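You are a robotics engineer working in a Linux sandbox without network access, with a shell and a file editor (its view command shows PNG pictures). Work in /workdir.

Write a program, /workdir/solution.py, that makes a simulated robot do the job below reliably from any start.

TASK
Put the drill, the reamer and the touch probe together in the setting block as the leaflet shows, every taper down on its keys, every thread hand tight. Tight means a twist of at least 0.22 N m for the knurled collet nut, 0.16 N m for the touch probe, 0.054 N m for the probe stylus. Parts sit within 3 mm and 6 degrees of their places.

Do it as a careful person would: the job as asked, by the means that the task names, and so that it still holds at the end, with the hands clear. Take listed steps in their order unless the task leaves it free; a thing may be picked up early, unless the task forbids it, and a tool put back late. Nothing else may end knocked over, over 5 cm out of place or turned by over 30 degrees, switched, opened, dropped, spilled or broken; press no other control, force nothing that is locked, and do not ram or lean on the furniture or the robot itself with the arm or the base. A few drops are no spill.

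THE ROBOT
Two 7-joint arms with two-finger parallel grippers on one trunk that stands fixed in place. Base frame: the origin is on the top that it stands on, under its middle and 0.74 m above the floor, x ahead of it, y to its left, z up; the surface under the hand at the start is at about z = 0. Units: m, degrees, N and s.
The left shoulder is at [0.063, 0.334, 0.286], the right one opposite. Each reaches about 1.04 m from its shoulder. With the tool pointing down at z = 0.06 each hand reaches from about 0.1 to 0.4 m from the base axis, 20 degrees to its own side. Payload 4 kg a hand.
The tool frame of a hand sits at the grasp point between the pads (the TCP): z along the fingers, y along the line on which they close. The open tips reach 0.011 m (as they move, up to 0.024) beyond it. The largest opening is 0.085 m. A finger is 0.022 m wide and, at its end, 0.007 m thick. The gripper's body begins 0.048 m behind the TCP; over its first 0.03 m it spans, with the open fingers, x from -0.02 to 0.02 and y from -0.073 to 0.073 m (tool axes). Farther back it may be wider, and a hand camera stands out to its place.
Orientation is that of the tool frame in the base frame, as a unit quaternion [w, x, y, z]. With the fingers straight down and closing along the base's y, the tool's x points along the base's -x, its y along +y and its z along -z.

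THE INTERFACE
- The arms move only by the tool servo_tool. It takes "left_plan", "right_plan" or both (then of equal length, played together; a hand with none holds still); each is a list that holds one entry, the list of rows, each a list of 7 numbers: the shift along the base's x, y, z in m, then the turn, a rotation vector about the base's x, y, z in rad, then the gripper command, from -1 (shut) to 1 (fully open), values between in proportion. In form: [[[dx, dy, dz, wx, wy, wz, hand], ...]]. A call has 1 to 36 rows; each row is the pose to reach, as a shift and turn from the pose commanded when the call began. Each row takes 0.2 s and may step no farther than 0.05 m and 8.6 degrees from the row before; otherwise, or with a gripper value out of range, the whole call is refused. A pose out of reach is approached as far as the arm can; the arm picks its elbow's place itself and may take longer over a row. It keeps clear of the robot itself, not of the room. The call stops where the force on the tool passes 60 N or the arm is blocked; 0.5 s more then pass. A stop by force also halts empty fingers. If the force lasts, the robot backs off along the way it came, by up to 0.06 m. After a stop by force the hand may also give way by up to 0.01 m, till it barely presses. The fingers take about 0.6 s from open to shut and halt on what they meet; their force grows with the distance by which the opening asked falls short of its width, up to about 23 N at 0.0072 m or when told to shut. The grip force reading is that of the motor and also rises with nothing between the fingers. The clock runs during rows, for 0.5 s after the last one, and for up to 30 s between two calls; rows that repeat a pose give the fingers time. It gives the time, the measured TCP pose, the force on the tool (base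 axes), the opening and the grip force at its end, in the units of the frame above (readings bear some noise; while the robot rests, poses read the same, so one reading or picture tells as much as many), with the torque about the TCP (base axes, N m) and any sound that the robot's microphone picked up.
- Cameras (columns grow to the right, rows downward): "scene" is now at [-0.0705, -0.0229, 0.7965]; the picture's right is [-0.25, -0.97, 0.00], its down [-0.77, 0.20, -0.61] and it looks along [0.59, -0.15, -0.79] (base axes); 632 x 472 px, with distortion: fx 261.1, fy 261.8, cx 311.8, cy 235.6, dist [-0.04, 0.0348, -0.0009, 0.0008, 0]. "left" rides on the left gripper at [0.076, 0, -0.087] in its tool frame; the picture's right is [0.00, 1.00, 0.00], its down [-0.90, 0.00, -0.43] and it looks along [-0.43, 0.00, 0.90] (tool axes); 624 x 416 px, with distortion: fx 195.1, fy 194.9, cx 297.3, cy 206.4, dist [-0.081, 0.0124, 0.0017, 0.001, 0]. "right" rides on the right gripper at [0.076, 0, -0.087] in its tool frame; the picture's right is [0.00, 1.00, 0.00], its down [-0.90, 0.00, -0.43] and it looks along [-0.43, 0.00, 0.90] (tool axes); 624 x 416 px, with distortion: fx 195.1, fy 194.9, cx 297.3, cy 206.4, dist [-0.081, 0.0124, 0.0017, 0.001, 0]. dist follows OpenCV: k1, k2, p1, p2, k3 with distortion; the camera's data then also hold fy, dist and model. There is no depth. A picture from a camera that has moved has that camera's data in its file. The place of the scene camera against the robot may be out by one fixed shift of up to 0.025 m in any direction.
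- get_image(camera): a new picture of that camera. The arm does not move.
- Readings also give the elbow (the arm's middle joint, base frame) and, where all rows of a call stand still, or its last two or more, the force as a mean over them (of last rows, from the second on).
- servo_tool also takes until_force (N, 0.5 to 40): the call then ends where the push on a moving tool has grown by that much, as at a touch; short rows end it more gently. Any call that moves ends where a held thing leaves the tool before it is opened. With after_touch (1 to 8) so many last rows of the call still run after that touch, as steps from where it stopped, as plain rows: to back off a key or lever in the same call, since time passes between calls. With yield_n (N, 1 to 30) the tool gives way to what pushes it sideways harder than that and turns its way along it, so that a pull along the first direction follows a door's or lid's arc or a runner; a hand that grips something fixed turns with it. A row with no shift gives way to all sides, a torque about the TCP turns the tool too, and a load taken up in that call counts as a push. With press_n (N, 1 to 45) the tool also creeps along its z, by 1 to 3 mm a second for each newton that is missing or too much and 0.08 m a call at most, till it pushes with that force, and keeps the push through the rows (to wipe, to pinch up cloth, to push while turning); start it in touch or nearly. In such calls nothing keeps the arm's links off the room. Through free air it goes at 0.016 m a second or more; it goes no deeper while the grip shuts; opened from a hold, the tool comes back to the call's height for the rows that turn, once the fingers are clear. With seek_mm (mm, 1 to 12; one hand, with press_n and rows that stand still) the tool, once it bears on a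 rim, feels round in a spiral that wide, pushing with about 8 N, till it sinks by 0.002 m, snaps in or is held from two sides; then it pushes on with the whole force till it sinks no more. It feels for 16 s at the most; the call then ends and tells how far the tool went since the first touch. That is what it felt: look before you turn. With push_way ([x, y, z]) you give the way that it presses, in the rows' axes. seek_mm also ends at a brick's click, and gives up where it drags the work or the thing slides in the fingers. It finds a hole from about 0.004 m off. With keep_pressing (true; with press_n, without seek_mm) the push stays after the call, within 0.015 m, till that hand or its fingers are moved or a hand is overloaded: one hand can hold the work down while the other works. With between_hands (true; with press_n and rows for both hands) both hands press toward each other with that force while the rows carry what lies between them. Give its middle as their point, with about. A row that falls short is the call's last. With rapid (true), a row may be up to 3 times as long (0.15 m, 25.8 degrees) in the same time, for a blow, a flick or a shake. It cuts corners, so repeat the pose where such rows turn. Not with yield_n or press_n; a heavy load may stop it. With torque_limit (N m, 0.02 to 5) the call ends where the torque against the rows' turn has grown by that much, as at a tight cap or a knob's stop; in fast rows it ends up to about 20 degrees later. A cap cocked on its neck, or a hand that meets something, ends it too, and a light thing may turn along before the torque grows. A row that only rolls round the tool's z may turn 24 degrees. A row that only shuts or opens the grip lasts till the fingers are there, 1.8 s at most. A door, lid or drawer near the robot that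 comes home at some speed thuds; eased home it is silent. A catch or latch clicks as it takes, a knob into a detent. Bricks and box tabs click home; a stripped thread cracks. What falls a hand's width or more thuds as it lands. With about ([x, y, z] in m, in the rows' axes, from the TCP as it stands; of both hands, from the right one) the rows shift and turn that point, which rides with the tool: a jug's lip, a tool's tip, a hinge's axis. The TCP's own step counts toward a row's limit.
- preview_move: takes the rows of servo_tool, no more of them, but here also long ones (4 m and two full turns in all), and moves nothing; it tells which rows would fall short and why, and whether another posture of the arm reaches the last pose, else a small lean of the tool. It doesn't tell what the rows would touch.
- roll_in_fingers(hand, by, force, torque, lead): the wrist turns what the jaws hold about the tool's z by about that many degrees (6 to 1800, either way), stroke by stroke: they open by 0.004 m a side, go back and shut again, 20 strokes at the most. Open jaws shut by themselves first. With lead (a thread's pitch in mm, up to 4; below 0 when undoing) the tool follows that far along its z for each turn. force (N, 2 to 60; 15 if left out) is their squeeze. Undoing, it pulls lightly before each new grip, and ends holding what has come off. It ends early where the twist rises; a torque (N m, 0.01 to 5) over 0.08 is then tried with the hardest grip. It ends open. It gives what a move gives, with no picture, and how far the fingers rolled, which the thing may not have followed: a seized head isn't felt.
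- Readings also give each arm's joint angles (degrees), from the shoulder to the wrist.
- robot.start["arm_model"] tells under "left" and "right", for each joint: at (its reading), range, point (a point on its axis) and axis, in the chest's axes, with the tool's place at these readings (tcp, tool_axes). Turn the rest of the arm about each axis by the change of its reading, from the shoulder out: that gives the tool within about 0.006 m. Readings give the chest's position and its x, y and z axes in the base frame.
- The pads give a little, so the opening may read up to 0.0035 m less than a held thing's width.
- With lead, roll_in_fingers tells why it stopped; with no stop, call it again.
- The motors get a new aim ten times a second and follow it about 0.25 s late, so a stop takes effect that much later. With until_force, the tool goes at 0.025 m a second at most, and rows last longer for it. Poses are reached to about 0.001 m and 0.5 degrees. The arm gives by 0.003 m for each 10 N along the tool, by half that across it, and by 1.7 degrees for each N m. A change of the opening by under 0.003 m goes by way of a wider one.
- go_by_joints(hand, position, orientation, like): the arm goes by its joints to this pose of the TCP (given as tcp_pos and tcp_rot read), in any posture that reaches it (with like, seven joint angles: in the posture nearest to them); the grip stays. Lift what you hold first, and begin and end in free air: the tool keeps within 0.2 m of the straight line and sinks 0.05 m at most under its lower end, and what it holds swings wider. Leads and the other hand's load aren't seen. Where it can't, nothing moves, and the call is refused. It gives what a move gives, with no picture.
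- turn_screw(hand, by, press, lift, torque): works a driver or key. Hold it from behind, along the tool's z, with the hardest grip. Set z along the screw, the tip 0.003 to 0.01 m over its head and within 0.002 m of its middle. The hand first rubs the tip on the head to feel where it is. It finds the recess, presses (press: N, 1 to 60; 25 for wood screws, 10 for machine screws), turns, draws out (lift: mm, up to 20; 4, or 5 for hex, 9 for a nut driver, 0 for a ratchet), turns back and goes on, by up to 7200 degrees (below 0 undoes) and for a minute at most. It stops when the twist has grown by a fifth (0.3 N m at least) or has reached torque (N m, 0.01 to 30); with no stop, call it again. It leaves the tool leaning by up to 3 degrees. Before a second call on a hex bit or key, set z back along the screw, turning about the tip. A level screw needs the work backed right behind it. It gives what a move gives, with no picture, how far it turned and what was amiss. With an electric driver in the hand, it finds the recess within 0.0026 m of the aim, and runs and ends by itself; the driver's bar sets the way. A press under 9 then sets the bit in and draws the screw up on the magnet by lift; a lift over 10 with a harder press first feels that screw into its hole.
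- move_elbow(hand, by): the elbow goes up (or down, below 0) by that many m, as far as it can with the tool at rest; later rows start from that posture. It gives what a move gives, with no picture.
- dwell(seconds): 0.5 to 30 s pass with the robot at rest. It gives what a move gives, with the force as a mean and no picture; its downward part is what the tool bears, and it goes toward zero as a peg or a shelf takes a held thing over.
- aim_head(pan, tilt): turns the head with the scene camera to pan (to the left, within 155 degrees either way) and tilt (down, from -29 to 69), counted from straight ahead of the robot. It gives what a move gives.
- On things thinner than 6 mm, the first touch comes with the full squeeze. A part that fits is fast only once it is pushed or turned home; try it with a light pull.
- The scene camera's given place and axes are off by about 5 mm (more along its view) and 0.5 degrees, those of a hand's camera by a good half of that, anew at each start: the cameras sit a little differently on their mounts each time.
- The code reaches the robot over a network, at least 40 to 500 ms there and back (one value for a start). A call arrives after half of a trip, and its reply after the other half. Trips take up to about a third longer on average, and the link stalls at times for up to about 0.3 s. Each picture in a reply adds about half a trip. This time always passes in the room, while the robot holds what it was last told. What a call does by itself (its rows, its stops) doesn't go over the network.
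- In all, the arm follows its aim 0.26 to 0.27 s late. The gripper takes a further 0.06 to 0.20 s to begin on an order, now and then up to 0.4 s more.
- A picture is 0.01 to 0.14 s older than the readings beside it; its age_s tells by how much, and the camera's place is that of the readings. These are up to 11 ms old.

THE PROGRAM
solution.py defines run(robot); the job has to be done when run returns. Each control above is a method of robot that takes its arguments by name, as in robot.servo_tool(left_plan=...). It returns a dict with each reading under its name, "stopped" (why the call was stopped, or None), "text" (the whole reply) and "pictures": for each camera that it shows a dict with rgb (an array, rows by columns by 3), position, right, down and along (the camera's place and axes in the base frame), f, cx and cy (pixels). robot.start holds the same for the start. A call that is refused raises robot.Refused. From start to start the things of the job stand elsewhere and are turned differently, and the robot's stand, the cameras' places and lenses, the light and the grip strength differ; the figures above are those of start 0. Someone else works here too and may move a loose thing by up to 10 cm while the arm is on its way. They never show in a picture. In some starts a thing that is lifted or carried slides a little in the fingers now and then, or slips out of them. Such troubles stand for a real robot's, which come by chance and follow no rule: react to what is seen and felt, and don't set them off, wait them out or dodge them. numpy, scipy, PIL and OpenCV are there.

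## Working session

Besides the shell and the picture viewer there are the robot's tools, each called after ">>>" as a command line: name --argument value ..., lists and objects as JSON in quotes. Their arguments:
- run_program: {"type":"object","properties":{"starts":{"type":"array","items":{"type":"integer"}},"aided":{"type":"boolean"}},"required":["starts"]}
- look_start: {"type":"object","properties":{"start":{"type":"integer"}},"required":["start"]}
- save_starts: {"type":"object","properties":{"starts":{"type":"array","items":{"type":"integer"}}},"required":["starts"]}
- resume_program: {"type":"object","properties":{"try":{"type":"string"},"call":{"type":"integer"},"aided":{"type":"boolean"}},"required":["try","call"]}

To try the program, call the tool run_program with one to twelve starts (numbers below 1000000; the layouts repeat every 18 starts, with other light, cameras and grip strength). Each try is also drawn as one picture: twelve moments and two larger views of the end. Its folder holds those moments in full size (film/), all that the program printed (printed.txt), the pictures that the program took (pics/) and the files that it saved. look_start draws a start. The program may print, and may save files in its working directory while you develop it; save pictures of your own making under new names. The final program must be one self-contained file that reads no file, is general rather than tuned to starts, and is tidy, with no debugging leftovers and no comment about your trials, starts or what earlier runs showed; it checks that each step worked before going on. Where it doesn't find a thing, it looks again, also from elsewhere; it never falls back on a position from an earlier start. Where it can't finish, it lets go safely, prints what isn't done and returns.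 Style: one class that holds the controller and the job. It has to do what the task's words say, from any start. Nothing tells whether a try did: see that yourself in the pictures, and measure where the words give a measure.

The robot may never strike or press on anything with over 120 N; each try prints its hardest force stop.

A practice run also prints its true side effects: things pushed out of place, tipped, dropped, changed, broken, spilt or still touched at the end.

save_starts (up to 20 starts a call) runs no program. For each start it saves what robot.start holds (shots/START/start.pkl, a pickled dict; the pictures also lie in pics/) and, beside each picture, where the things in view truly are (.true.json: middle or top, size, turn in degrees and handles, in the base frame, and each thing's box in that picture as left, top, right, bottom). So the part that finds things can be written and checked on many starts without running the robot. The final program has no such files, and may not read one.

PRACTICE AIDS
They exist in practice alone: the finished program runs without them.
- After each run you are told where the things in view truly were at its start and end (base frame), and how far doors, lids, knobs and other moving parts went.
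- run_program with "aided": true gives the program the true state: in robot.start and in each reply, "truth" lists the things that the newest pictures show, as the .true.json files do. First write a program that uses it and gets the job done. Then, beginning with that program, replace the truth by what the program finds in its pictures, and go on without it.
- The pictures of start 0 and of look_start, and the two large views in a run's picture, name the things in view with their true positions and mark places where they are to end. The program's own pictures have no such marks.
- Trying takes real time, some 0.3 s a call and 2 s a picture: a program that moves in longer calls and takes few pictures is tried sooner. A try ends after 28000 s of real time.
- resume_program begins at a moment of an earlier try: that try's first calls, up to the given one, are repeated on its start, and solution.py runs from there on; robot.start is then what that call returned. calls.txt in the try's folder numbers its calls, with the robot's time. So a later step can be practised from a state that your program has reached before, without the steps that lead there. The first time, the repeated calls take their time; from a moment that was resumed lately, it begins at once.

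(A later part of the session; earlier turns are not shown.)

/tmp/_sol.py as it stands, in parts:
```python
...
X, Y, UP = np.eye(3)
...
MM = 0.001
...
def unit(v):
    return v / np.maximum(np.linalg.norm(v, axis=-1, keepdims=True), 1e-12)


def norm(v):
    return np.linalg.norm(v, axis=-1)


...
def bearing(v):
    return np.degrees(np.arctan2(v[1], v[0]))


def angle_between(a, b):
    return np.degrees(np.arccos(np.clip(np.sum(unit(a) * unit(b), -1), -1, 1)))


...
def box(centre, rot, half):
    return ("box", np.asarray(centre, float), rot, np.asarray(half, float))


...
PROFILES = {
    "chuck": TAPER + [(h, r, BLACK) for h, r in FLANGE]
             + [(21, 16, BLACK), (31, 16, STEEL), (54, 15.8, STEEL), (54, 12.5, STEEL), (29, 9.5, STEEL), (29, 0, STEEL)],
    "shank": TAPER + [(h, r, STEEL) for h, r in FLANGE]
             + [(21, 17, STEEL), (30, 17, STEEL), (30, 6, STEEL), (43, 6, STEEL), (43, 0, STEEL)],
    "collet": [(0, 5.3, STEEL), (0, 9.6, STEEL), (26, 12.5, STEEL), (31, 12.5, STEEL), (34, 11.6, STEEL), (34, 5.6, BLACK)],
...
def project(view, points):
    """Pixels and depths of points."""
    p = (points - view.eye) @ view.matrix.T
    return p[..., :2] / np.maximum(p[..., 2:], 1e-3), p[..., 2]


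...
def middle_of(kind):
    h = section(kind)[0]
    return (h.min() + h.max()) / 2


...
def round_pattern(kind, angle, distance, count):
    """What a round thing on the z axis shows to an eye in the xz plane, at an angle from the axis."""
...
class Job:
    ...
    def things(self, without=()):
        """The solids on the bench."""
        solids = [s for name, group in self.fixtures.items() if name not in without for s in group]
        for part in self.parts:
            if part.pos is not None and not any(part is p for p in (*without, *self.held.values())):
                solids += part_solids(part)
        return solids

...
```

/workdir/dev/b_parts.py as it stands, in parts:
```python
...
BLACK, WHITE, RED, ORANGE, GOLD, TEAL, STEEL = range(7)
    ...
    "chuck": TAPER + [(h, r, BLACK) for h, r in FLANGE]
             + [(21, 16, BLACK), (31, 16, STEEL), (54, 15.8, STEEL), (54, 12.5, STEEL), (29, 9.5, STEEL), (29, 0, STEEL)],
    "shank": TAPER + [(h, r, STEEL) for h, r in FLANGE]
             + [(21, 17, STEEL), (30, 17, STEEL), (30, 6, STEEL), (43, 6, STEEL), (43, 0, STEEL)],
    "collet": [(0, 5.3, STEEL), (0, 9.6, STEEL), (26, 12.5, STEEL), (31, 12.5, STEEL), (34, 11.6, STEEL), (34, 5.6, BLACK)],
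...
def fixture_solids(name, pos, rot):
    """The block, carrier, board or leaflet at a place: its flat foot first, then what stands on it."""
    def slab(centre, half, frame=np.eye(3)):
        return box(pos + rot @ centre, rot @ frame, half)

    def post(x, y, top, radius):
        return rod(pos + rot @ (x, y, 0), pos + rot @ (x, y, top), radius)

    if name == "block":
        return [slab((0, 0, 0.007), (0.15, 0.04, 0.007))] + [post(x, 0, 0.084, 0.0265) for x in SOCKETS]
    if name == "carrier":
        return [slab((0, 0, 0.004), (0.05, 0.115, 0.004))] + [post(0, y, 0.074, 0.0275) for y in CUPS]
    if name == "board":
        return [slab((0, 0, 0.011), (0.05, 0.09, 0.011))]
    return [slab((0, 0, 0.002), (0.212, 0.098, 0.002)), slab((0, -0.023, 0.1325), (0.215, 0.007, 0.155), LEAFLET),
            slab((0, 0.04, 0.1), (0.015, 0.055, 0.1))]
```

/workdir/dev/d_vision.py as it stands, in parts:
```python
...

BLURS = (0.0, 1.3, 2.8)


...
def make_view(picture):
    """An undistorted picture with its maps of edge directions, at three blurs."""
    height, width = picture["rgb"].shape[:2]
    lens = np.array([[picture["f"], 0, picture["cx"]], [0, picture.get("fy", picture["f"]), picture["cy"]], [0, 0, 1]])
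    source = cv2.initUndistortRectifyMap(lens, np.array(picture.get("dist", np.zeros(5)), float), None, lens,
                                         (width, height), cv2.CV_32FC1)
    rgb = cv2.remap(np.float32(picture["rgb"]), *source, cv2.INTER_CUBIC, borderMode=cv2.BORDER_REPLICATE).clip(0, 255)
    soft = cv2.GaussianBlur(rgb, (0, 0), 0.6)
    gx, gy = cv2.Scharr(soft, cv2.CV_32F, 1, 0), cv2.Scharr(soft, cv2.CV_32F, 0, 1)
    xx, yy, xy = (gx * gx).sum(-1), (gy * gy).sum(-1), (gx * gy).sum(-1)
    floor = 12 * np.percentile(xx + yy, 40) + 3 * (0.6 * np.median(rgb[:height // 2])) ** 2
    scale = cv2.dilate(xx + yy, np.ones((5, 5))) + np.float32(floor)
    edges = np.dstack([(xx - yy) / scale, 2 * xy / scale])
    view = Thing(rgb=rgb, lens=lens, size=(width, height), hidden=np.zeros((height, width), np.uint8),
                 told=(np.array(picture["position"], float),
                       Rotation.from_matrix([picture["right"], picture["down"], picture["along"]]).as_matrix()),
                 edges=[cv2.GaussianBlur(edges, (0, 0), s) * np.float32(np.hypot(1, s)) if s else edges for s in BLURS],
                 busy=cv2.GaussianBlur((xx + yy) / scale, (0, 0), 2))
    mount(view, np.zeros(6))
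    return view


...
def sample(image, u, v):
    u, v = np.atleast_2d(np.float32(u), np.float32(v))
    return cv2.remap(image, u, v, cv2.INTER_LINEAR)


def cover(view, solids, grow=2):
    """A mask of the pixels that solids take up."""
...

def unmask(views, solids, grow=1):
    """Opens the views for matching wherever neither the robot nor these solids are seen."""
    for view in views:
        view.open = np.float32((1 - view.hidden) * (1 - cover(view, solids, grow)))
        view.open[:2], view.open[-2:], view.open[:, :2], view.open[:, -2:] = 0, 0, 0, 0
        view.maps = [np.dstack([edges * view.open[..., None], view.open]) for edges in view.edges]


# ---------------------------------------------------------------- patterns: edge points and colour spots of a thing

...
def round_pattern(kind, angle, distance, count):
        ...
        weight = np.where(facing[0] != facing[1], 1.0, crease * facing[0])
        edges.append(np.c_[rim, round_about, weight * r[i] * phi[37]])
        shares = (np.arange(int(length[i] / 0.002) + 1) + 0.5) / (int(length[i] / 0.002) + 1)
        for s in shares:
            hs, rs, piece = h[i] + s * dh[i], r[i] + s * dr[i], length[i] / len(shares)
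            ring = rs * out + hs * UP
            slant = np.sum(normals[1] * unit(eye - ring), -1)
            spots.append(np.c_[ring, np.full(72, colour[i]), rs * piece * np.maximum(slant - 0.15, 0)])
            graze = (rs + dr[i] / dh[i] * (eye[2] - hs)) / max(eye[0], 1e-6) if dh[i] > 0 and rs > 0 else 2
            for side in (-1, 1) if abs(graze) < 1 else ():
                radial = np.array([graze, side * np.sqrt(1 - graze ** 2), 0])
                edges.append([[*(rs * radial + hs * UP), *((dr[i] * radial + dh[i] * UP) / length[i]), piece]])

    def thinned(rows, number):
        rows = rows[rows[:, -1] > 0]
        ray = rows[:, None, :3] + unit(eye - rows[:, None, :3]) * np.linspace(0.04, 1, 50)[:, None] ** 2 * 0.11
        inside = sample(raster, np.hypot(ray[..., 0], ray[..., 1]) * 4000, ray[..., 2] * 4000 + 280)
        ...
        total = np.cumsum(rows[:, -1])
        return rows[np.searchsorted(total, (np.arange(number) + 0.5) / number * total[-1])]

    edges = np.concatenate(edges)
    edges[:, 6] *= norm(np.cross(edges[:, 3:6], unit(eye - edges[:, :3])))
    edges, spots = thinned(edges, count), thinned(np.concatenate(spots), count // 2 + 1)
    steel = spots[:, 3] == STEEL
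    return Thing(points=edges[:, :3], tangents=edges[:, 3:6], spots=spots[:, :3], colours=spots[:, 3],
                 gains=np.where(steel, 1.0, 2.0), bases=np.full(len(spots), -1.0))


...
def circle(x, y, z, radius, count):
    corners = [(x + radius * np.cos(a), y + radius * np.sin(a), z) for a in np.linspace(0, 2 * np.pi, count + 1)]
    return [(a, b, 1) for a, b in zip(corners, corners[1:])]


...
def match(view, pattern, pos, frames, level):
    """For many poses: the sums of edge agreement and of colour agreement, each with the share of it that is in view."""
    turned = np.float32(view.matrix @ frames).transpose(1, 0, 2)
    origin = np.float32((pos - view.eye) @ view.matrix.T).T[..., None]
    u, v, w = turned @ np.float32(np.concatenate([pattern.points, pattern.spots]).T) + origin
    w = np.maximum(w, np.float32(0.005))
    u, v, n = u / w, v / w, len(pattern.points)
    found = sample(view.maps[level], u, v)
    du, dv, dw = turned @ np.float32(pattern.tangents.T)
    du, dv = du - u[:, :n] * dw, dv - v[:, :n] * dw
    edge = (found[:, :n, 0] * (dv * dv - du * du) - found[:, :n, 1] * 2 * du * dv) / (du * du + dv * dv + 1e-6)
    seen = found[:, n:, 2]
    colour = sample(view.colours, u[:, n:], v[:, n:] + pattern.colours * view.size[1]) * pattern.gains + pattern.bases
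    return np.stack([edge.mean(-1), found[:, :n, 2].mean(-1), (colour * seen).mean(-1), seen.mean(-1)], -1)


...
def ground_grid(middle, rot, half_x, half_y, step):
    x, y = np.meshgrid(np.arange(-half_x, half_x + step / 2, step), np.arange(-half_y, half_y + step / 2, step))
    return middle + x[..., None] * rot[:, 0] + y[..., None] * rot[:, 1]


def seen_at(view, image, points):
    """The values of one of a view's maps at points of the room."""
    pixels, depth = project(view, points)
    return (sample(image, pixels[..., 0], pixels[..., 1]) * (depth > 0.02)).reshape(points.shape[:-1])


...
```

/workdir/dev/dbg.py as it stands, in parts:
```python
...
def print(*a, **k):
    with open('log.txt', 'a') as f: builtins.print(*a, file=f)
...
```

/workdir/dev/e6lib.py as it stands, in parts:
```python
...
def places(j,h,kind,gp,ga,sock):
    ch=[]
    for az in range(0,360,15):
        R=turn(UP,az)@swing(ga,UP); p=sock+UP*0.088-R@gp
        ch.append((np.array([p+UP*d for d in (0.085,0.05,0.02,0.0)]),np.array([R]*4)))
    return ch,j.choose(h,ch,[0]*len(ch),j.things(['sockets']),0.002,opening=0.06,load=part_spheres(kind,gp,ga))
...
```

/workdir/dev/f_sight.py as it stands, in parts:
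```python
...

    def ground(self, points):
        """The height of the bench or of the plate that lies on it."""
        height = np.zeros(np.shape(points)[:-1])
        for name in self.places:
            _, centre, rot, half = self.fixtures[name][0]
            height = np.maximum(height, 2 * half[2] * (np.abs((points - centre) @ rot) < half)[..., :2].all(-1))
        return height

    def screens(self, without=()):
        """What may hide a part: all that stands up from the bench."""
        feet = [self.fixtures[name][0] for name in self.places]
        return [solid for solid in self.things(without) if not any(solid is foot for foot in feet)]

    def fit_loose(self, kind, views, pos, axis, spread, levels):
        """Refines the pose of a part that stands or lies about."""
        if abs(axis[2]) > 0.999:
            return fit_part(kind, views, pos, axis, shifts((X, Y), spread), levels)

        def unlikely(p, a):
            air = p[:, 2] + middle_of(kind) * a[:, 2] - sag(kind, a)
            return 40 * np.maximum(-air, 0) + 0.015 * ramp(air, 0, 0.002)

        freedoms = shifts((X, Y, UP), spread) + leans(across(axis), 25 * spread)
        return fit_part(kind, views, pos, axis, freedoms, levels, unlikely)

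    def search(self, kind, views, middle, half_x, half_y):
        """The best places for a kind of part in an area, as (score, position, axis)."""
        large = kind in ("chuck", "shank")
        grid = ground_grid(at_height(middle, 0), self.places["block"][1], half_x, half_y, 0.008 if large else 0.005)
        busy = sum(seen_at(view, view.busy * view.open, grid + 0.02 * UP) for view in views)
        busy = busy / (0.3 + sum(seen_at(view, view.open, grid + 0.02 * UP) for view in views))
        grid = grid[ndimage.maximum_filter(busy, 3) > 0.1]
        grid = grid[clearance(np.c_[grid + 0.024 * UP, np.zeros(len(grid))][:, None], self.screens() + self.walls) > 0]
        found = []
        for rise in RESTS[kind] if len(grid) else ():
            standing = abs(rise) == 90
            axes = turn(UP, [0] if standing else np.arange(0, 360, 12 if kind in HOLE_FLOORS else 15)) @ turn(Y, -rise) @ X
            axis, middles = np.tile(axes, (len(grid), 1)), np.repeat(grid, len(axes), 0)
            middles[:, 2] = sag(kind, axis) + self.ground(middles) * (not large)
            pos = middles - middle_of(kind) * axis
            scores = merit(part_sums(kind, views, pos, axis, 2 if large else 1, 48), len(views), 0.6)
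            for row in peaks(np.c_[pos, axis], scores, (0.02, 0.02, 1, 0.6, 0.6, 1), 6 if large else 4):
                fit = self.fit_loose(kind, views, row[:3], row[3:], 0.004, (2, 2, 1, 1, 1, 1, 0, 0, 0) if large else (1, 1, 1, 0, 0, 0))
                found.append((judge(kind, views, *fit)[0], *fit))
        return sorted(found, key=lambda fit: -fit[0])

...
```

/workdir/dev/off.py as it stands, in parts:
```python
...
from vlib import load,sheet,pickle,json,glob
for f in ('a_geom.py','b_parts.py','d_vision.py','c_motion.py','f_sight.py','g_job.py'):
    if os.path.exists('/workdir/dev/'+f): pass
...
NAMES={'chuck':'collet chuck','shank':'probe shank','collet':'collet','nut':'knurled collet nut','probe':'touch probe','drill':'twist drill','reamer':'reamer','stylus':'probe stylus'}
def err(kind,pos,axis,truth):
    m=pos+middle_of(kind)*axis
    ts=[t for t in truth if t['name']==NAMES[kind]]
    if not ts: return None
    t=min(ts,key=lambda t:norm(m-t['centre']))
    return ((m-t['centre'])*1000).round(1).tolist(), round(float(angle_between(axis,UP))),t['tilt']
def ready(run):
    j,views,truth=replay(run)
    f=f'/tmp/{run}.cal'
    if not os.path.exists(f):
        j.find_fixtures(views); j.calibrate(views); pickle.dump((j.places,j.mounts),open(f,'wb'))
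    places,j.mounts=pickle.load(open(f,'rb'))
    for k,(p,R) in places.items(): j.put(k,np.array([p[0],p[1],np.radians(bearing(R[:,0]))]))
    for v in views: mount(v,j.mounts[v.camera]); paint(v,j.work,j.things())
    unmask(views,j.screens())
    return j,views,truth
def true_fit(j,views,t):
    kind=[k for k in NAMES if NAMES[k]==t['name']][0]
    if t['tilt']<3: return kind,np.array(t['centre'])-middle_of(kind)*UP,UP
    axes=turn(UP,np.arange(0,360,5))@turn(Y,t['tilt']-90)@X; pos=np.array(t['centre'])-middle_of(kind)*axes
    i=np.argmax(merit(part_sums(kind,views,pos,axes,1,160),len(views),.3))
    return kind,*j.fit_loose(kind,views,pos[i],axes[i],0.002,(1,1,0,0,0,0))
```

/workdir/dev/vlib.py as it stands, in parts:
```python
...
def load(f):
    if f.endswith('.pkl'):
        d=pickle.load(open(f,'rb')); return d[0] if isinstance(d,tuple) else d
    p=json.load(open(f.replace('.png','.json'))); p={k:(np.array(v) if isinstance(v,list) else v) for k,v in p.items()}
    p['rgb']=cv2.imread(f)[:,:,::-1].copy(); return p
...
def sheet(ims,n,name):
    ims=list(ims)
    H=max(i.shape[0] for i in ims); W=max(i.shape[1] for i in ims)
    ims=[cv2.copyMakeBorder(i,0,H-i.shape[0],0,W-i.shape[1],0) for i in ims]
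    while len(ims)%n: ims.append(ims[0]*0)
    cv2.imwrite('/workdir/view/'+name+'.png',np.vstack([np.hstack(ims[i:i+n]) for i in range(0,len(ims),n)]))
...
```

```bash
cd /workdir/dev; python - <<'EOF'
s=open('d_vision.py').read()
a=s.index('def unmask('); b=s.index('# ---------------------------------------------------------------- patterns')
s=s[:a]+'''def unmask(views, solids, plates=()):
    """Opens the views for matching wherever neither the robot, nor these solids, nor the rims of plates are seen."""
    for view in views:
        view.open = np.float32((1 - view.hidden) * (1 - cover(view, solids, 1)))
        view.tints = view.colours.copy()
        for _, centre, rot, half in plates:
            top = cover(view, [box(centre + half[2] * UP, rot, half * (1, 1, 0) - (0.002, 0.002, 0))], 0)
            whole = cover(view, [box(centre, rot, half)], 2)
            view.open *= 1 - whole + cv2.erode(top, np.ones((3, 3)))
            black = view.tints[:view.size[1]]
            black[top > 0] = np.minimum(black[top > 0], 0.35)
        view.open[:2], view.open[-2:], view.open[:, :2], view.open[:, -2:] = 0, 0, 0, 0
        edges = view.edges * view.open[..., None]
        view.maps = [np.dstack([cv2.GaussianBlur(edges, (0, 0), s) * np.float32(np.hypot(1, s)) if s else edges, view.open])
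                     for s in BLURS]


'''+s[b:]
s=s.replace('''                 edges=[cv2.GaussianBlur(edges, (0, 0), s) * np.float32(np.hypot(1, s)) if s else edges for s in BLURS],
                 busy=cv2.GaussianBlur((xx + yy) / scale, (0, 0), 2))''','''                 edges=edges)''')
s=s.replace('"""An undistorted picture with its maps of edge directions, at three blurs."""','"""An undistorted picture with its map of edge directions."""')
s=s.replace("colour = sample(view.colours,","colour = sample(view.tints,")
open('d_vision.py','w').write(s)
s=open('f_sight.py').read()
s=s.replace('''        busy = sum(seen_at(view, view.busy * view.open, grid + 0.02 * UP) for view in views)
        busy = busy / (0.3 + sum(seen_at(view, view.open, grid + 0.02 * UP) for view in views))
''','''        busy = self.bustle(views, grid + 0.018 * UP)
''')
s=s.replace('''    def fit_loose(''','''    def focus(self, views, without=()):
        """Masks all that is known in the views, but for some parts."""
        unmask(views, self.screens(without), [self.fixtures[name][0] for name in self.places])

    def bustle(self, views, points):
        """How rich in edges the views are at some points."""
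        edges = sum(seen_at(view, cv2.GaussianBlur(norm(view.maps[0][..., :2]), (0, 0), 2.5), points) for view in views)
        return edges / (0.3 + sum(seen_at(view, view.open, points) for view in views))

    def fit_loose(''')
open('f_sight.py','w').write(s)
s=open('off.py').read()
s=s.replace("    unmask(views,j.screens())\n","    j.focus(views)\n")
s+='''
RUNS=['016_start0','016_start4','016_start7','016_start9']+['017_start%d'%n for n in (1,2,3,5,6,8,10,11)]
'''
open('off.py','w').write(s)
EOF
cat > t8.py <<'EOF'
from off import *
ims=[]
for run in RUNS:
    j,views,truth=ready(run); pos,rot=j.places['block']
    out=[]
    for name,tn in (('board','tool board'),('leaflet','leaflet'),('carrier','taper carrier')):
        t=[t for t in truth if t['name']==tn][0]
        out.append((((j.places[name][0]-t['centre'])[:2]*1000).round(1).tolist(),round(float(bearing(j.places[name][1][:,0]))-t['yaw'],1)))
    grid=ground_grid(pos,rot,0.6,0.38,0.002)
    b=j.bustle(views,grid+0.018*UP); seen=sum(seen_at(v,v.open,grid+0.018*UP) for v in views)
    im=np.uint8(np.dstack([(seen<1.5)*120,(b>0.1)*80,b.clip(0,.4)*630]))[::-1].copy()
    vals=[]
    for t in truth:
        x,y=((np.array(t['centre'])-pos)@rot)[:2]; u,v=int((x+.6)/.002),int((y+.38)/.002)
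        if t['size'][0]<0.09: cv2.circle(im,(u,380-v),2,(255,255,255),-1)
        if t['name'] in('collet','probe shank'): vals.append(round(float(b[v-3:v+4,u-3:u+4].max()),2))
    print('==',run,out,vals)
    ims.append(im)
sheet(ims,3,'t8')
EOF
python t8.py | grep "=="
```

```text
== 016_start0 [([-1.5, 2.2], -0.8), ([-0.1, -1.9], 0.1), ([0.9, 0.0], -0.1)] [0.32, 0.27, 0.36]
== 016_start4 [([1.6, -0.2], 0.4), ([2.8, -3.5], 0.4), ([-0.2, -0.9], -0.2)] [0.26, 0.32, 0.36]
== 016_start7 [([-3.1, 2.9], -0.9), ([-1.5, 1.9], 0.1), ([-0.9, -1.2], -0.1)] [0.28, 0.35, 0.32]
== 016_start9 [([1.3, 1.7], 0.2), ([1.1, 2.0], -0.4), ([-0.4, 0.1], 0.6)] [0.25, 0.28, 0.8]
== 017_start1 [([2.7, -1.3], 0.2), ([1.2, 0.5], 1.3), ([-0.0, -0.3], -0.6)] [0.38, 0.32, 0.34]
== 017_start2 [([-2.5, 1.3], -0.3), ([-1.0, 2.6], 0.4), ([-0.9, 0.9], 0.4)] [0.33, 0.29, 0.37]
== 017_start3 [([0.0, -3.5], -0.5), ([1.6, -5.1], -1.2), ([-0.2, -0.6], 0.1)] [0.26, 0.27, 0.34]
== 017_start5 [([-4.1, 3.9], -2.1), ([-2.0, -1.4], 0.5), ([-1.5, -0.6], 0.1)] [0.29, 0.29, 0.34]
== 017_start6 [([1.7, 0.6], -0.1), ([3.5, -1.4], 1.5), ([0.0, -1.3], -0.6)] [0.29, 0.29, 0.37]
== 017_start8 [([-1.1, 0.8], -0.4), ([4.3, -4.4], -0.2), ([1.0, -0.3], 0.3)] [0.27, 0.35, 0.37]
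== 017_start10 [([-3.3, 1.7], 0.8), ([-3.4, 3.4], 0.3), ([-0.5, -1.4], -0.0)] [0.29, 0.3, 0.33]
== 017_start11 [([-1.2, 0.9], -0.0), ([2.2, 0.1], 0.3), ([-0.3, -1.6], -0.1)] [0.3, 0.32, 0.4]
```

View /workdir/view/t8.png

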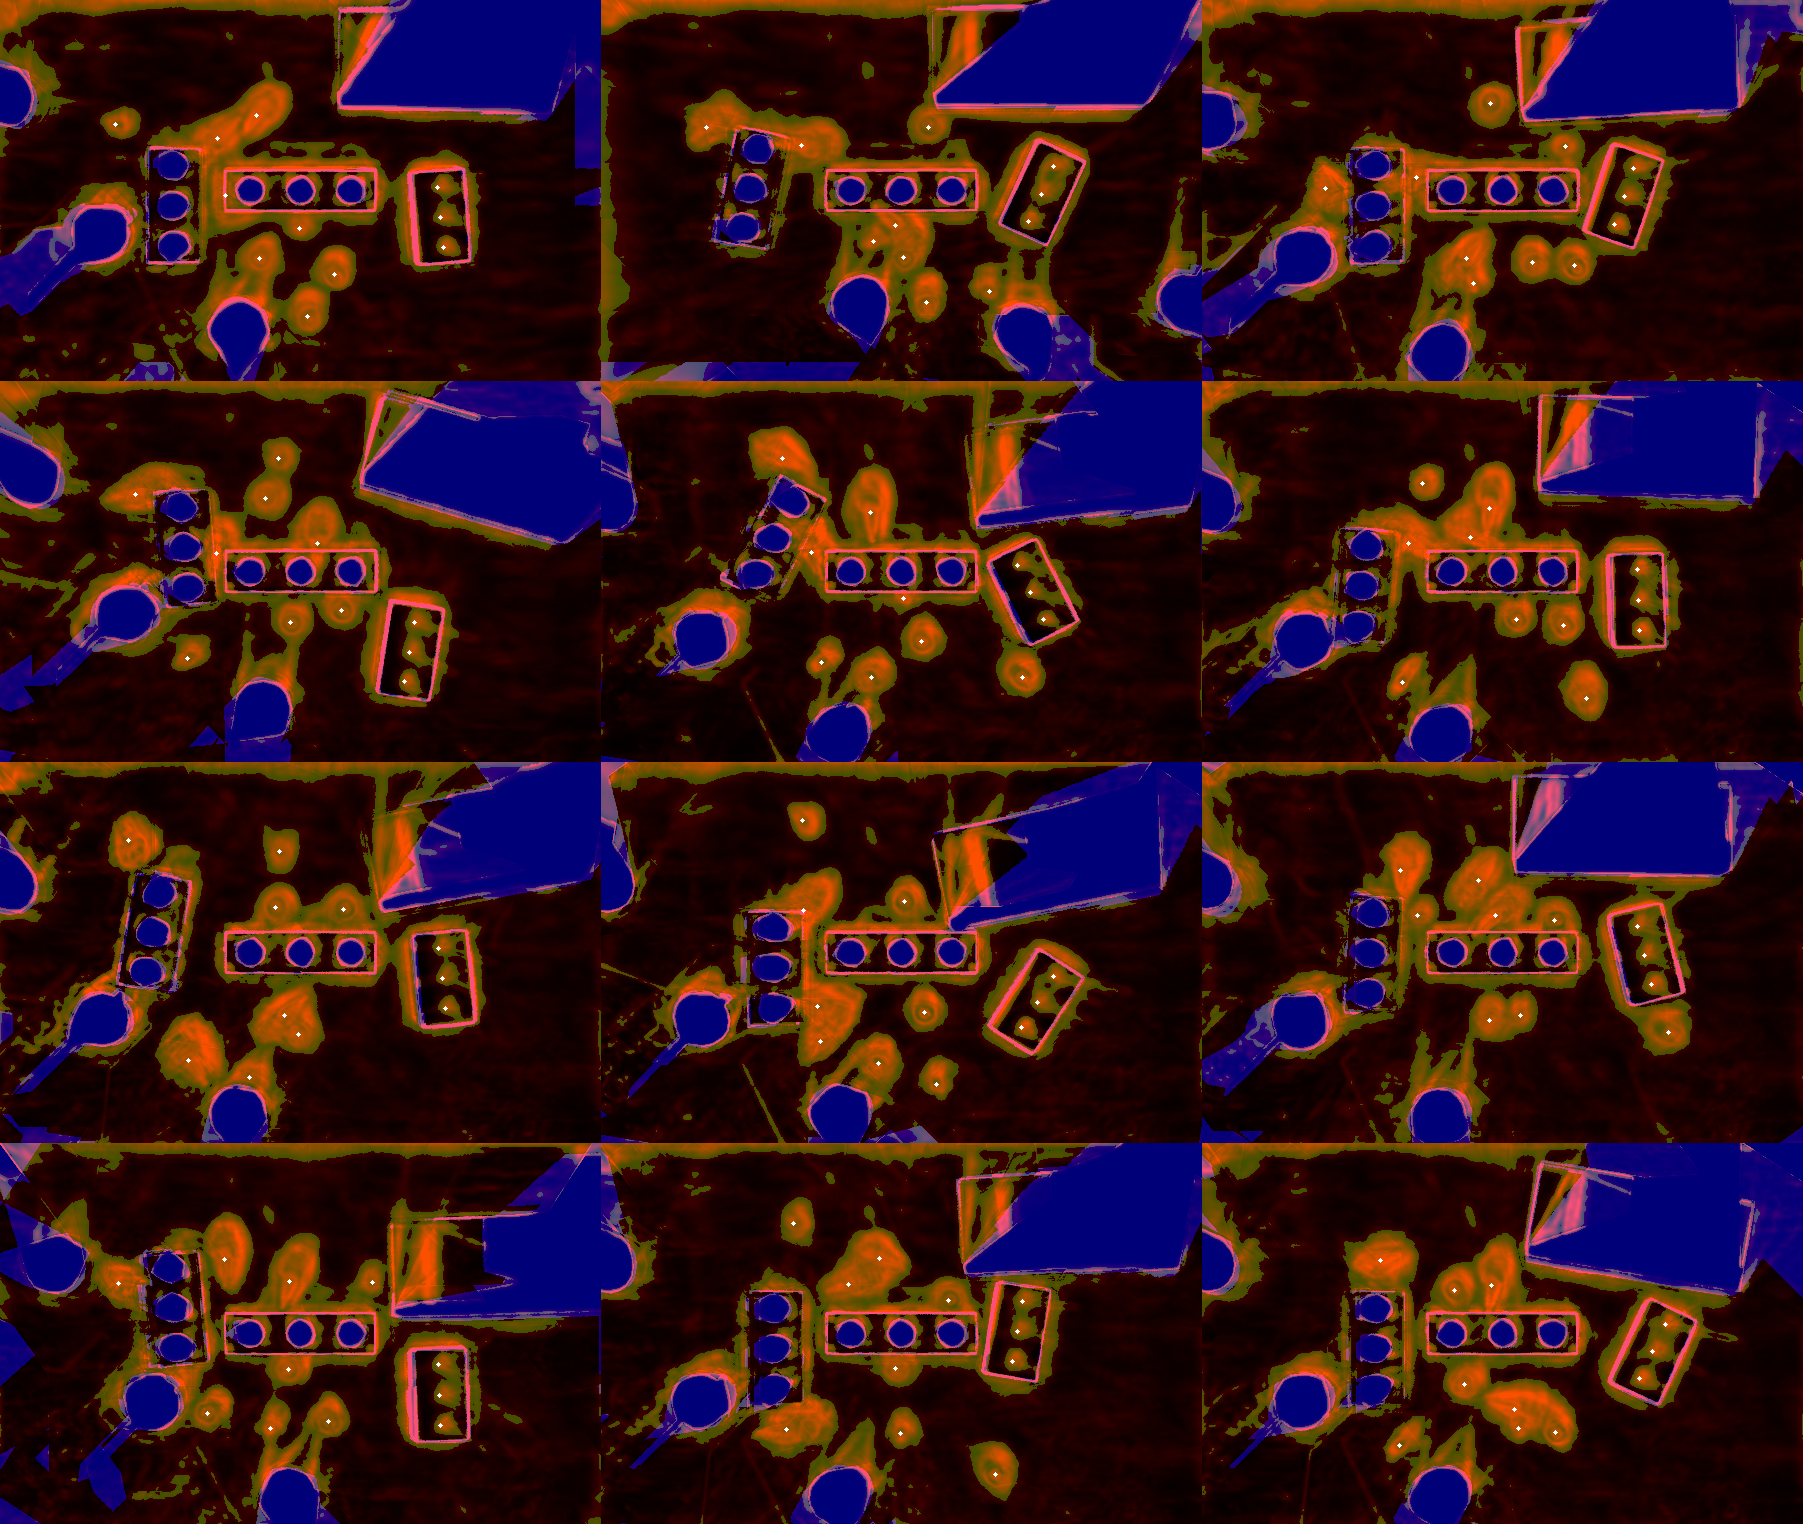

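```bash
cd /workdir/dev; python - <<'EOF'
s=open('b_parts.py').read()
s=s.replace("slab((0, 0, 0.002), (0.212, 0.098, 0.002))","slab((0, 0, 0.002), (0.155, 0.098, 0.002))")
open('b_parts.py','w').write(s)
s=open('d_vision.py').read()
s=s.replace('''            graze = (rs''','''            if colour[i] == STEEL and dh[i] > 0.02:
                along = (dr[i] * out + dh[i] * UP) / length[i]
                edges.append(np.c_[ring, along, STREAKS * rs * piece * np.maximum(slant - 0.15, 0)])
            graze = (rs''')
s=s.replace("BLURS = (0.0, 1.3, 2.8)","BLURS = (0.0, 1.3, 2.8)\nSTREAKS = 10")
s=s.replace("gains=np.where(steel, 1.0, 2.0), bases=np.full(len(spots), -1.0))","gains=np.where(steel, 0.5, 2.0), bases=np.where(steel, -0.4, -0.8))")
open('d_vision.py','w').write(s)
s=open('f_sight.py').read()
s=s.replace('''        edges = sum(seen_at(view, cv2.GaussianBlur(norm(view.maps[0][..., :2]), (0, 0), 2.5), points) for view in views)
        return edges / (0.3 + sum(seen_at(view, view.open, points) for view in views))''','''        edges, seen = np.sum([[seen_at(view, cv2.GaussianBlur(image, (0, 0), 2.5), points)
                               for image in (norm(view.maps[0][..., :2]), view.open)] for view in views], 0)
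        return edges / (seen + 0.15 * np.sqrt(len(views)))''')
s=s.replace("grid = grid[ndimage.maximum_filter(busy, 3) > 0.1]","grid = grid[busy > 0.15]")
s=s.replace('''        feet = [self.fixtures[name][0] for name in self.places]
        return [solid for solid in self.things(without) if not any(solid is foot for foot in feet)]''','''        return [solid for solid in self.things(without) if not any(solid is plate for plate in self.plates())]''')
s=s.replace("unmask(views, self.screens(without), [self.fixtures[name][0] for name in self.places])","unmask(views, self.screens(without), self.plates())")
s=s.replace('''    def ground(self, points):''','''    def plates(self):
        return [self.fixtures[name][0] for name in self.places if name != "leaflet"]

    def ground(self, points):''')
s=s.replace('''        for name in self.places:
            _, centre, rot, half = self.fixtures[name][0]
''','''        for _, centre, rot, half in self.plates():
''')
open('f_sight.py','w').write(s)
EOF
cat > t6.py <<'EOF'
from off import *
for run in [RUNS[int(i)] for i in sys.argv[1:]]:
    j,views,truth=ready(run); t0=time.time(); line=run
    for kind,n in (('chuck',2),('nut',2),('probe',1),('shank',1),('collet',2)):
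        j.focus(views)
        f=j.search(kind,views,j.work,0.55,0.33)
        good=[];bad=[]
        for s,p,a in f:
            e=err(kind,p,a,truth); ok=norm(np.array(e[0]))<4 and abs(e[1]-e[2])<8
            if ok and all(norm(p-q)>0.02 for _,q,b in good): good.append((s,p,a))
            if not ok: bad.append((round(float(s),2),e[1],round(norm(np.array(e[0])))))
        line+=f'\n   {kind} {[round(float(g[0]),2) for g in good]}{"" if len(good)==n else " MISSING"} bad {bad[:2]} {[b for b in bad if b[2]>25][:1]}'
        for t in truth:
            if t['name']==NAMES[kind]:
                _,p,a=true_fit(j,views,t); j.parts.append(Thing(kind=kind,pos=p,axis=a))
    print(line,round(time.time()-t0))
EOF
(python t6.py 0 1 2 3 4 5 > /tmp/a.txt &  python t6.py 6 7 8 9 10 11 > /tmp/b.txt; wait); cat /tmp/a.txt /tmp/b.txt | grep -v "^0\."
```

```text
016_start0
   chuck [0.34, 0.22] bad [(0.21, 78, 34), (0.21, 74, 28)] [(0.21, 78, 34)]
   nut [0.72, 0.69] bad [(0.63, 180, 2), (0.63, 180, 2)] [(0.15, 0, 99)]
   probe [0.52] bad [(0.19, 0, 320), (0.18, 0, 313)] [(0.19, 0, 320)]
   shank [] MISSING bad [(0.16, 74, 8), (0.13, 89, 11)] [(0.1, 74, 248)]
   collet [0.33, 0.28] bad [(0.22, 180, 2), (0.18, 180, 104)] [(0.18, 180, 104)] 58
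016_start4
   chuck [0.38, 0.33] bad [(0.21, 81, 38), (0.19, 84, 35)] [(0.21, 81, 38)]
   nut [0.81, 0.59] bad [(0.69, 180, 1), (0.69, 180, 1)] [(0.37, 0, 67)]
   probe [0.56] bad [(0.36, 88, 162), (0.21, 0, 358)] [(0.36, 88, 162)]
   shank [0.16] bad [(0.12, 75, 223), (0.09, 83, 560)] [(0.12, 75, 223)]
   collet [0.38, 0.28] bad [(0.26, 180, 1), (0.21, 180, 1)] [(0.17, 180, 125)] 46
016_start7
   chuck [0.32, 0.26] bad [(0.27, 76, 29), (0.27, 75, 29)] [(0.27, 76, 29)]
   nut [0.8, 0.75] bad [(0.68, 180, 2), (0.65, 180, 1)] []
   probe [0.57] bad [(0.17, 0, 169), (0.17, 0, 187)] [(0.17, 0, 169)]
   shank [0.17] bad [(0.14, 74, 457), (0.13, 67, 491)] [(0.14, 74, 457)]
   collet [0.24] MISSING bad [(0.26, 101, 72), (0.24, 81, 70)] [(0.26, 101, 72)] 39
016_start9
   chuck [0.41, 0.29] bad [(0.25, 82, 36), (0.25, 80, 36)] [(0.25, 82, 36)]
   nut [0.74, 0.72] bad [(0.61, 180, 2), (0.6, 180, 2)] [(0.17, 0, 134)]
   probe [0.48] bad [(0.24, 0, 416), (0.1, 90, 151)] [(0.24, 0, 416)]
   shank [0.21] bad [(0.12, 83, 377), (0.11, 72, 378)] [(0.12, 83, 377)]
   collet [0.3, 0.29] bad [(0.22, 180, 1), (0.2, 180, 2)] [(0.17, 96, 380)] 48
017_start1
   chuck [0.37, 0.25] bad [(0.25, 78, 31), (0.23, 86, 34)] [(0.25, 78, 31)]
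   nut [0.69, 0.66] bad [(0.57, 180, 2), (0.52, 180, 1)] [(0.39, 180, 301)]
   probe [0.51] bad [(0.31, 79, 304), (0.28, 83, 285)] [(0.31, 79, 304)]
   shank [0.17] bad [(0.14, 99, 17), (0.13, 98, 211)] [(0.13, 98, 211)]
   collet [0.42, 0.31] bad [(0.29, 180, 1), (0.2, 79, 353)] [(0.2, 79, 353)] 49
017_start2
   chuck [0.37, 0.34] bad [(0.28, 96, 5), (0.23, 86, 34)] [(0.23, 86, 34)]
   nut [0.71, 0.7] bad [(0.6, 180, 2), (0.56, 180, 3)] [(0.24, 180, 406)]
   probe [0.52] bad [(0.21, 0, 245), (0.2, 83, 556)] [(0.21, 0, 245)]
   shank [0.19] bad [(0.12, 98, 104), (0.12, 101, 111)] [(0.12, 98, 104)]
   collet [0.4, 0.31] bad [(0.25, 180, 1), (0.23, 180, 2)] [(0.17, 87, 378)] 45
017_start3
   chuck [0.33, 0.27] bad [(0.21, 74, 33), (0.21, 79, 35)] [(0.21, 74, 33)]
   nut [0.8, 0.77] bad [(0.65, 180, 1), (0.62, 180, 1)] [(0.3, 180, 326)]
   probe [0.44] bad [(0.26, 87, 397), (0.22, 88, 229)] [(0.26, 87, 397)]
   shank [0.19] bad [(0.1, 78, 523), (0.09, 86, 540)] [(0.1, 78, 523)]
   collet [0.32, 0.25] bad [(0.22, 180, 0), (0.18, 180, 1)] [(0.17, 81, 95)] 57
017_start5
   chuck [0.38, 0.37] bad [(0.23, 91, 39), (0.23, 80, 37)] [(0.23, 91, 39)]
   nut [0.82, 0.76] bad [(0.65, 180, 2), (0.6, 180, 2)] [(0.4, 0, 176)]
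   probe [0.48] bad [(0.16, 0, 313), (0.1, 0, 281)] [(0.16, 0, 313)]
   shank [0.19] bad [(0.13, 69, 392), (0.13, 76, 398)] [(0.13, 69, 392)]
   collet [0.34, 0.28] bad [(0.25, 180, 1), (0.23, 89, 162)] [(0.23, 89, 162)] 44
017_start6
   chuck [0.36, 0.36] bad [(0.22, 74, 32), (0.22, 84, 38)] [(0.22, 74, 32)]
   nut [0.7, 0.68] bad [(0.63, 180, 1), (0.58, 180, 2)] []
   probe [0.48] bad [(0.11, 0, 348), (0.07, 93, 353)] [(0.11, 0, 348)]
   shank [0.21] bad [(0.14, 72, 9), (0.08, 79, 451)] [(0.08, 79, 451)]
   collet [0.31, 0.29] bad [(0.27, 89, 87), (0.27, 84, 83)] [(0.27, 89, 87)] 48
017_start8
   chuck [0.38, 0.36] bad [(0.24, 75, 31), (0.23, 89, 36)] [(0.24, 75, 31)]
   nut [0.69, 0.69] bad [(0.54, 180, 1), (0.54, 180, 2)] [(0.3, 180, 104)]
   probe [0.5] bad [(0.23, 89, 251), (0.22, 0, 262)] [(0.23, 89, 251)]
   shank [0.19] bad [(0.11, 92, 227), (0.08, 75, 586)] [(0.11, 92, 227)]
   collet [0.33, 0.33] bad [(0.25, 180, 2), (0.24, 180, 1)] [(0.2, 85, 119)] 49
017_start10
   chuck [0.35, 0.34] bad [(0.21, 98, 37), (0.2, 103, 210)] [(0.21, 98, 37)]
   nut [0.76, 0.55] bad [(0.64, 180, 2), (0.64, 180, 2)] [(0.27, 0, 383)]
   probe [0.51] bad [(0.23, 83, 209), (0.22, 91, 220)] [(0.23, 83, 209)]
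   shank [0.19] bad [(0.1, 100, 225), (0.09, 75, 414)] [(0.1, 100, 225)]
   collet [0.33, 0.27] bad [(0.24, 180, 1), (0.19, 99, 195)] [(0.19, 99, 195)] 47
017_start11
   chuck [0.37, 0.32] bad [(0.25, 76, 32), (0.25, 75, 31)] [(0.25, 76, 32)]
   nut [0.79, 0.66] bad [(0.67, 180, 2), (0.66, 180, 3)] [(0.39, 180, 77)]
   probe [0.48] bad [(0.26, 84, 135), (0.2, 92, 293)] [(0.26, 84, 135)]
   shank [0.2] bad [(0.19, 79, 4), (0.13, 95, 18)] [(0.12, 73, 242)]
   collet [0.37, 0.33] bad [(0.25, 180, 1), (0.22, 180, 1)] [(0.21, 95, 363)] 45
```

```bash
cd /workdir/dev; cat > t9.py <<'EOF'
from off import *
# cache: true poses and false candidates
for run in [RUNS[int(i)] for i in sys.argv[1:]]:
    j,views,truth=ready(run); out={}
    for kind,n in (('chuck',2),('nut',2),('probe',1),('shank',1),('collet',2)):
        j.focus(views)
        f=j.search(kind,views,j.work,0.55,0.33)
        trues=[true_fit(j,views,t)[1:] for t in truth if t['name']==NAMES[kind]]
        bad=[(p,a) for s,p,a in f if all(norm(p-q)>0.007 or a@b<0.95 for q,b in trues)]
        out[kind]=(trues,bad)
        for p,a in trues: j.parts.append(Thing(kind=kind,pos=p,axis=a))
    pickle.dump(out,open(f'/tmp/{run}.cand','wb'))
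EOF
(python t9.py 0 1 2 3 4 5 > /tmp/a.txt &  python t9.py 6 7 8 9 10 11 > /tmp/b.txt; wait); ls /tmp/*.cand | wc -l
```

```text
12
```

```bash
cd /workdir/dev; cat > t10.py <<'EOF'
from off import *
# mean appearance of each kind in its own (h, r) frame, seen from the side: edges along / across, brightness
acc={}
for run in RUNS:
    j,views,truth=ready(run); C=pickle.load(open(f'/tmp/{run}.cand','rb'))
    for kind in ('chuck','shank'):
        for p,a in C[kind][0]:
            for v in views:
                s=v.eye-p
                if abs(angle_between(a,s)-90)>12 or norm(s)>0.36: continue
                side=unit(np.cross(a,s)); hh,rr=np.meshgrid(np.arange(-75,65,.25)*MM,np.arange(-32,32,.25)*MM)
                P=p+hh[...,None]*a+rr[...,None]*side; uv,d=project(v,P)
                o=sample(v.open,uv[...,0],uv[...,1]); e=sample(v.maps[0],uv[...,0],uv[...,1]); rgb=sample(v.rgb,uv[...,0],uv[...,1])/v.table
                t=unit(uv[128,301]-uv[128,300]); al=e[...,0]*(t[1]**2-t[0]**2)-e[...,1]*2*t[0]*t[1]
                x=np.dstack([rgb.mean(-1)*o,al,norm(e[...,:2]),o]); acc[kind]=acc.get(kind,0)+x+x[::-1]
ims=[]
for kind,x in acc.items():
    m=x[...,:3]/x[...,3:]; print(kind,x[...,3].max()/2)
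    for im in (np.dstack([m[...,0]*150]*3),np.dstack([(-m[...,1]).clip(0,1)*500,0*m[...,1],m[...,1].clip(0,1)*500]),np.dstack([m[...,2]*400]*3)):
        im=np.uint8(im.clip(0,255)).copy(); pr=np.array(PROFILES[kind])
        cv2.polylines(im,[np.int32(np.c_[(pr[:,0]+75)*4,(32+pr[:,1])*4])],False,(0,255,0),1); ims.append(im)
sheet(ims,3,'t10')
EOF
python t10.py | grep -v "^0\."
```

```text
chuck 23.0
shank 18.0
```

View /workdir/view/t10.png

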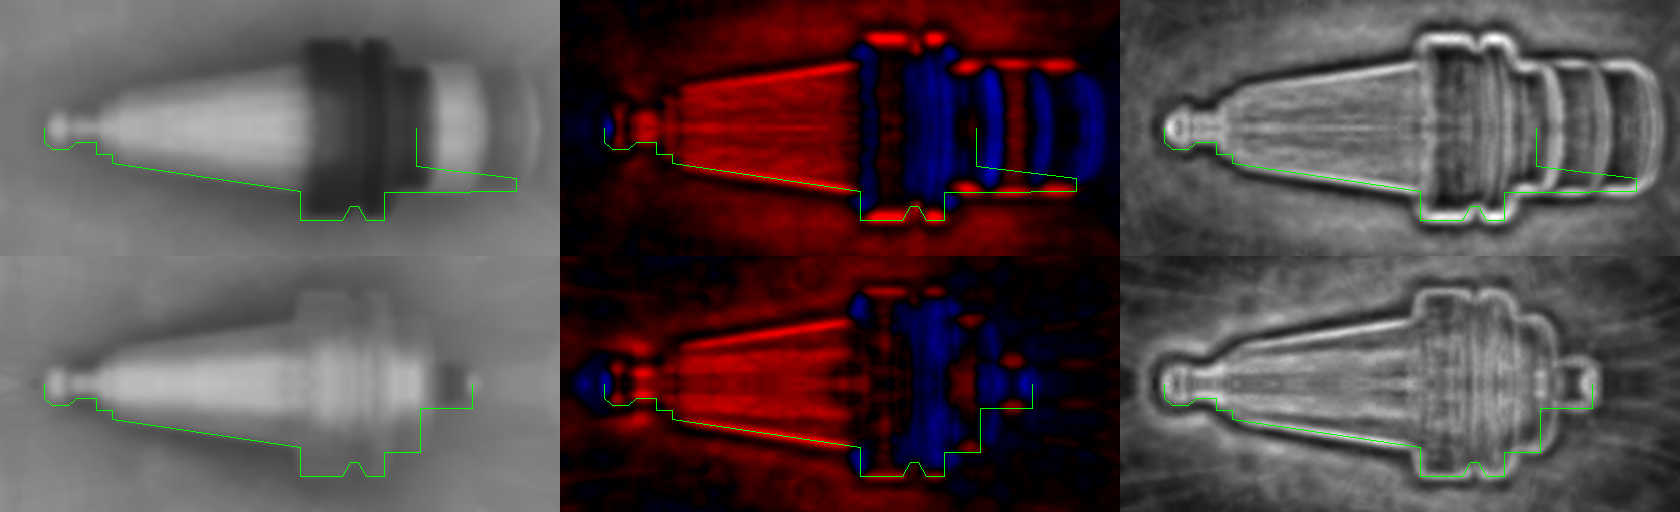

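```bash
cd /workdir/dev; python - <<'EOF'
s=open('b_parts.py').read()
s=s.replace("(31, 16, STEEL), (54, 15.8, STEEL), (54, 12.5, STEEL)","(31, 16, STEEL), (43, 16, STEEL), (43, 15.6, STEEL), (54, 15.6, STEEL), (54, 12.5, STEEL)")
s=s.replace("[(21, 17, STEEL), (30, 17, STEEL), (30, 6, STEEL)","[(21, 16, STEEL), (30, 16, STEEL), (30, 6, STEEL)")
open('b_parts.py','w').write(s)
EOF
cat > t11.py <<'EOF'
from off import *
def feats(kind,views,p,a):
    out=np.zeros((2,8))
    for v in views:
        sight=v.eye-p-middle_of(kind)*a; side=unit(np.cross(a,sight)+1e-9); F=np.stack([np.cross(side,a),side,a],-1)
        pat=round_pattern(kind,np.round(angle_between(a,sight)/3)*3,1.25**np.round(np.log(norm(sight))/.223),240)
        P=p+pat.points@F.T; T=pat.tangents@F.T; uv,d=project(v,P); t=unit(project(v,P+1e-4*T)[0]-uv)
        w=np.clip(0.3/norm(v.eye-p),.3,2)**2
        ring=np.abs(pat.tangents[:,2])<.01
        k=0
        for lv in (0,1):
            e=sample(v.maps[lv],*uv.T)[0]; al=e[:,0]*(t[:,1]**2-t[:,0]**2)-e[:,1]*2*t[:,0]*t[:,1]
            for m in (ring,~ring):
                out[:,k]+=w*np.array([al[m].sum(),e[m,2].sum()])/max(m.sum(),1); k+=1
        uv=project(v,p+pat.spots@F.T)[0]; o=sample(v.open,*uv.T)[0]; st=pat.colours==STEEL
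        if not hasattr(v,'bz'): v.bz=cv2.GaussianBlur(norm(v.edges),(0,0),1.5)
        out[:,4]+=w*np.array([(sample(v.bz,*uv.T)[0]*o)[st].sum(),o[st].sum()])/len(o)
        c=sample(v.tints,uv[:,0],uv[:,1]+pat.colours*v.size[1])[0]
        out[:,5]+=w*np.array([(c*o)[st].sum(),o[st].sum()])/len(o)
        out[:,6]+=w*np.array([(c*o)[~st].sum(),o[~st].sum()])/len(o)
        out[:,7]+=w*np.array([o.mean(),0])
    f=out[0]/(out[1]+0.15); f[7]=out[0,7]; return f
D={}
for run in RUNS:
    j,views,truth=ready(run); C=pickle.load(open(f'/tmp/{run}.cand','rb'))
    for kind,(tr,bad) in C.items():
        j.focus(views)
        for y,L in ((1,tr),(0,bad)):
            for p,a in L: D.setdefault(kind,[]).append((y,RUNS.index(run),angle_between(a,UP),min(norm(p+middle_of(kind)*a-q-middle_of(kind)*b) for q,b in tr),*feats(kind,views,p,a)))
        for p,a in tr: j.parts.append(Thing(kind=kind,pos=p,axis=a))
pickle.dump(D,open('/tmp/D.pkl','wb'))
np.set_printoptions(precision=2)
print('ring0 gen0 ring1 gen1 busy steel colour seen')
for kind,d in D.items():
    d=np.array(d); t=d[d[:,0]==1,4:]; b=d[d[:,0]==0,4:]
    print(kind,len(t),len(b)); print('  true min ',t.min(0)); print('  true mean',t.mean(0)); print('  bad mean ',b.mean(0)); print('  bad 95   ',np.percentile(b,95,0)); print('  bad max  ',b.max(0))
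EOF
python t11.py | grep -v "^0\."
```

```text
ring0 gen0 ring1 gen1 busy steel colour seen
chuck 24 90
  true min  [0.14 0.26 0.11 0.29 0.26 0.69 0.52 2.01]
  true mean [0.21 0.3  0.22 0.35 0.29 0.84 0.77 5.64]
  bad mean  [0.07 0.09 0.08 0.12 0.24 0.74 0.68 5.21]
  bad 95    [0.13 0.19 0.16 0.25 0.29 0.88 0.83 7.94]
  bad max   [0.16 0.32 0.21 0.51 0.31 0.9  0.88 8.13]
nut 24 110
  true min  [0.33 0.28 0.38 0.36 0.   0.   0.65 2.27]
  true mean [0.43 0.53 0.48 0.56 0.   0.   0.8  5.38]
  bad mean  [0.22 0.29 0.28 0.37 0.   0.   0.75 5.23]
  bad 95    [0.34 0.57 0.43 0.61 0.   0.   0.92 8.04]
  bad max   [0.37 0.64 0.47 0.67 0.   0.   0.95 8.86]
probe 12 84
  true min  [0.34 0.24 0.41 0.25 0.23 0.7  0.44 2.91]
  true mean [0.42 0.29 0.46 0.33 0.25 0.8  0.54 5.56]
  bad mean  [0.1  0.05 0.14 0.05 0.08 0.47 0.48 2.38]
  bad 95    [0.27 0.22 0.4  0.27 0.2  0.8  0.73 5.49]
  bad max   [0.36 0.29 0.55 0.38 0.25 0.85 0.77 6.86]
shank 12 124
  true min  [0.08 0.21 0.04 0.24 0.27 0.65 0.   2.31]
  true mean [0.16 0.28 0.16 0.33 0.3  0.81 0.   4.08]
  bad mean  [0.04 0.18 0.05 0.28 0.24 0.75 0.   1.58]
  bad 95    [0.13 0.28 0.19 0.43 0.31 0.94 0.   4.22]
  bad max   [0.23 0.37 0.35 0.59 0.34 0.96 0.   6.26]
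collet 24 121
  true min  [0.18 0.05 0.17 0.1  0.23 0.65 0.03 2.34]
  true mean [0.32 0.2  0.32 0.23 0.27 0.84 0.38 4.12]
  bad mean  [0.17 0.24 0.21 0.35 0.28 0.66 0.09 1.87]
  bad 95    [0.32 0.45 0.4  0.66 0.35 0.88 0.49 5.87]
  bad max   [0.41 0.53 0.6  0.78 0.41 0.96 0.67 8.42]
```

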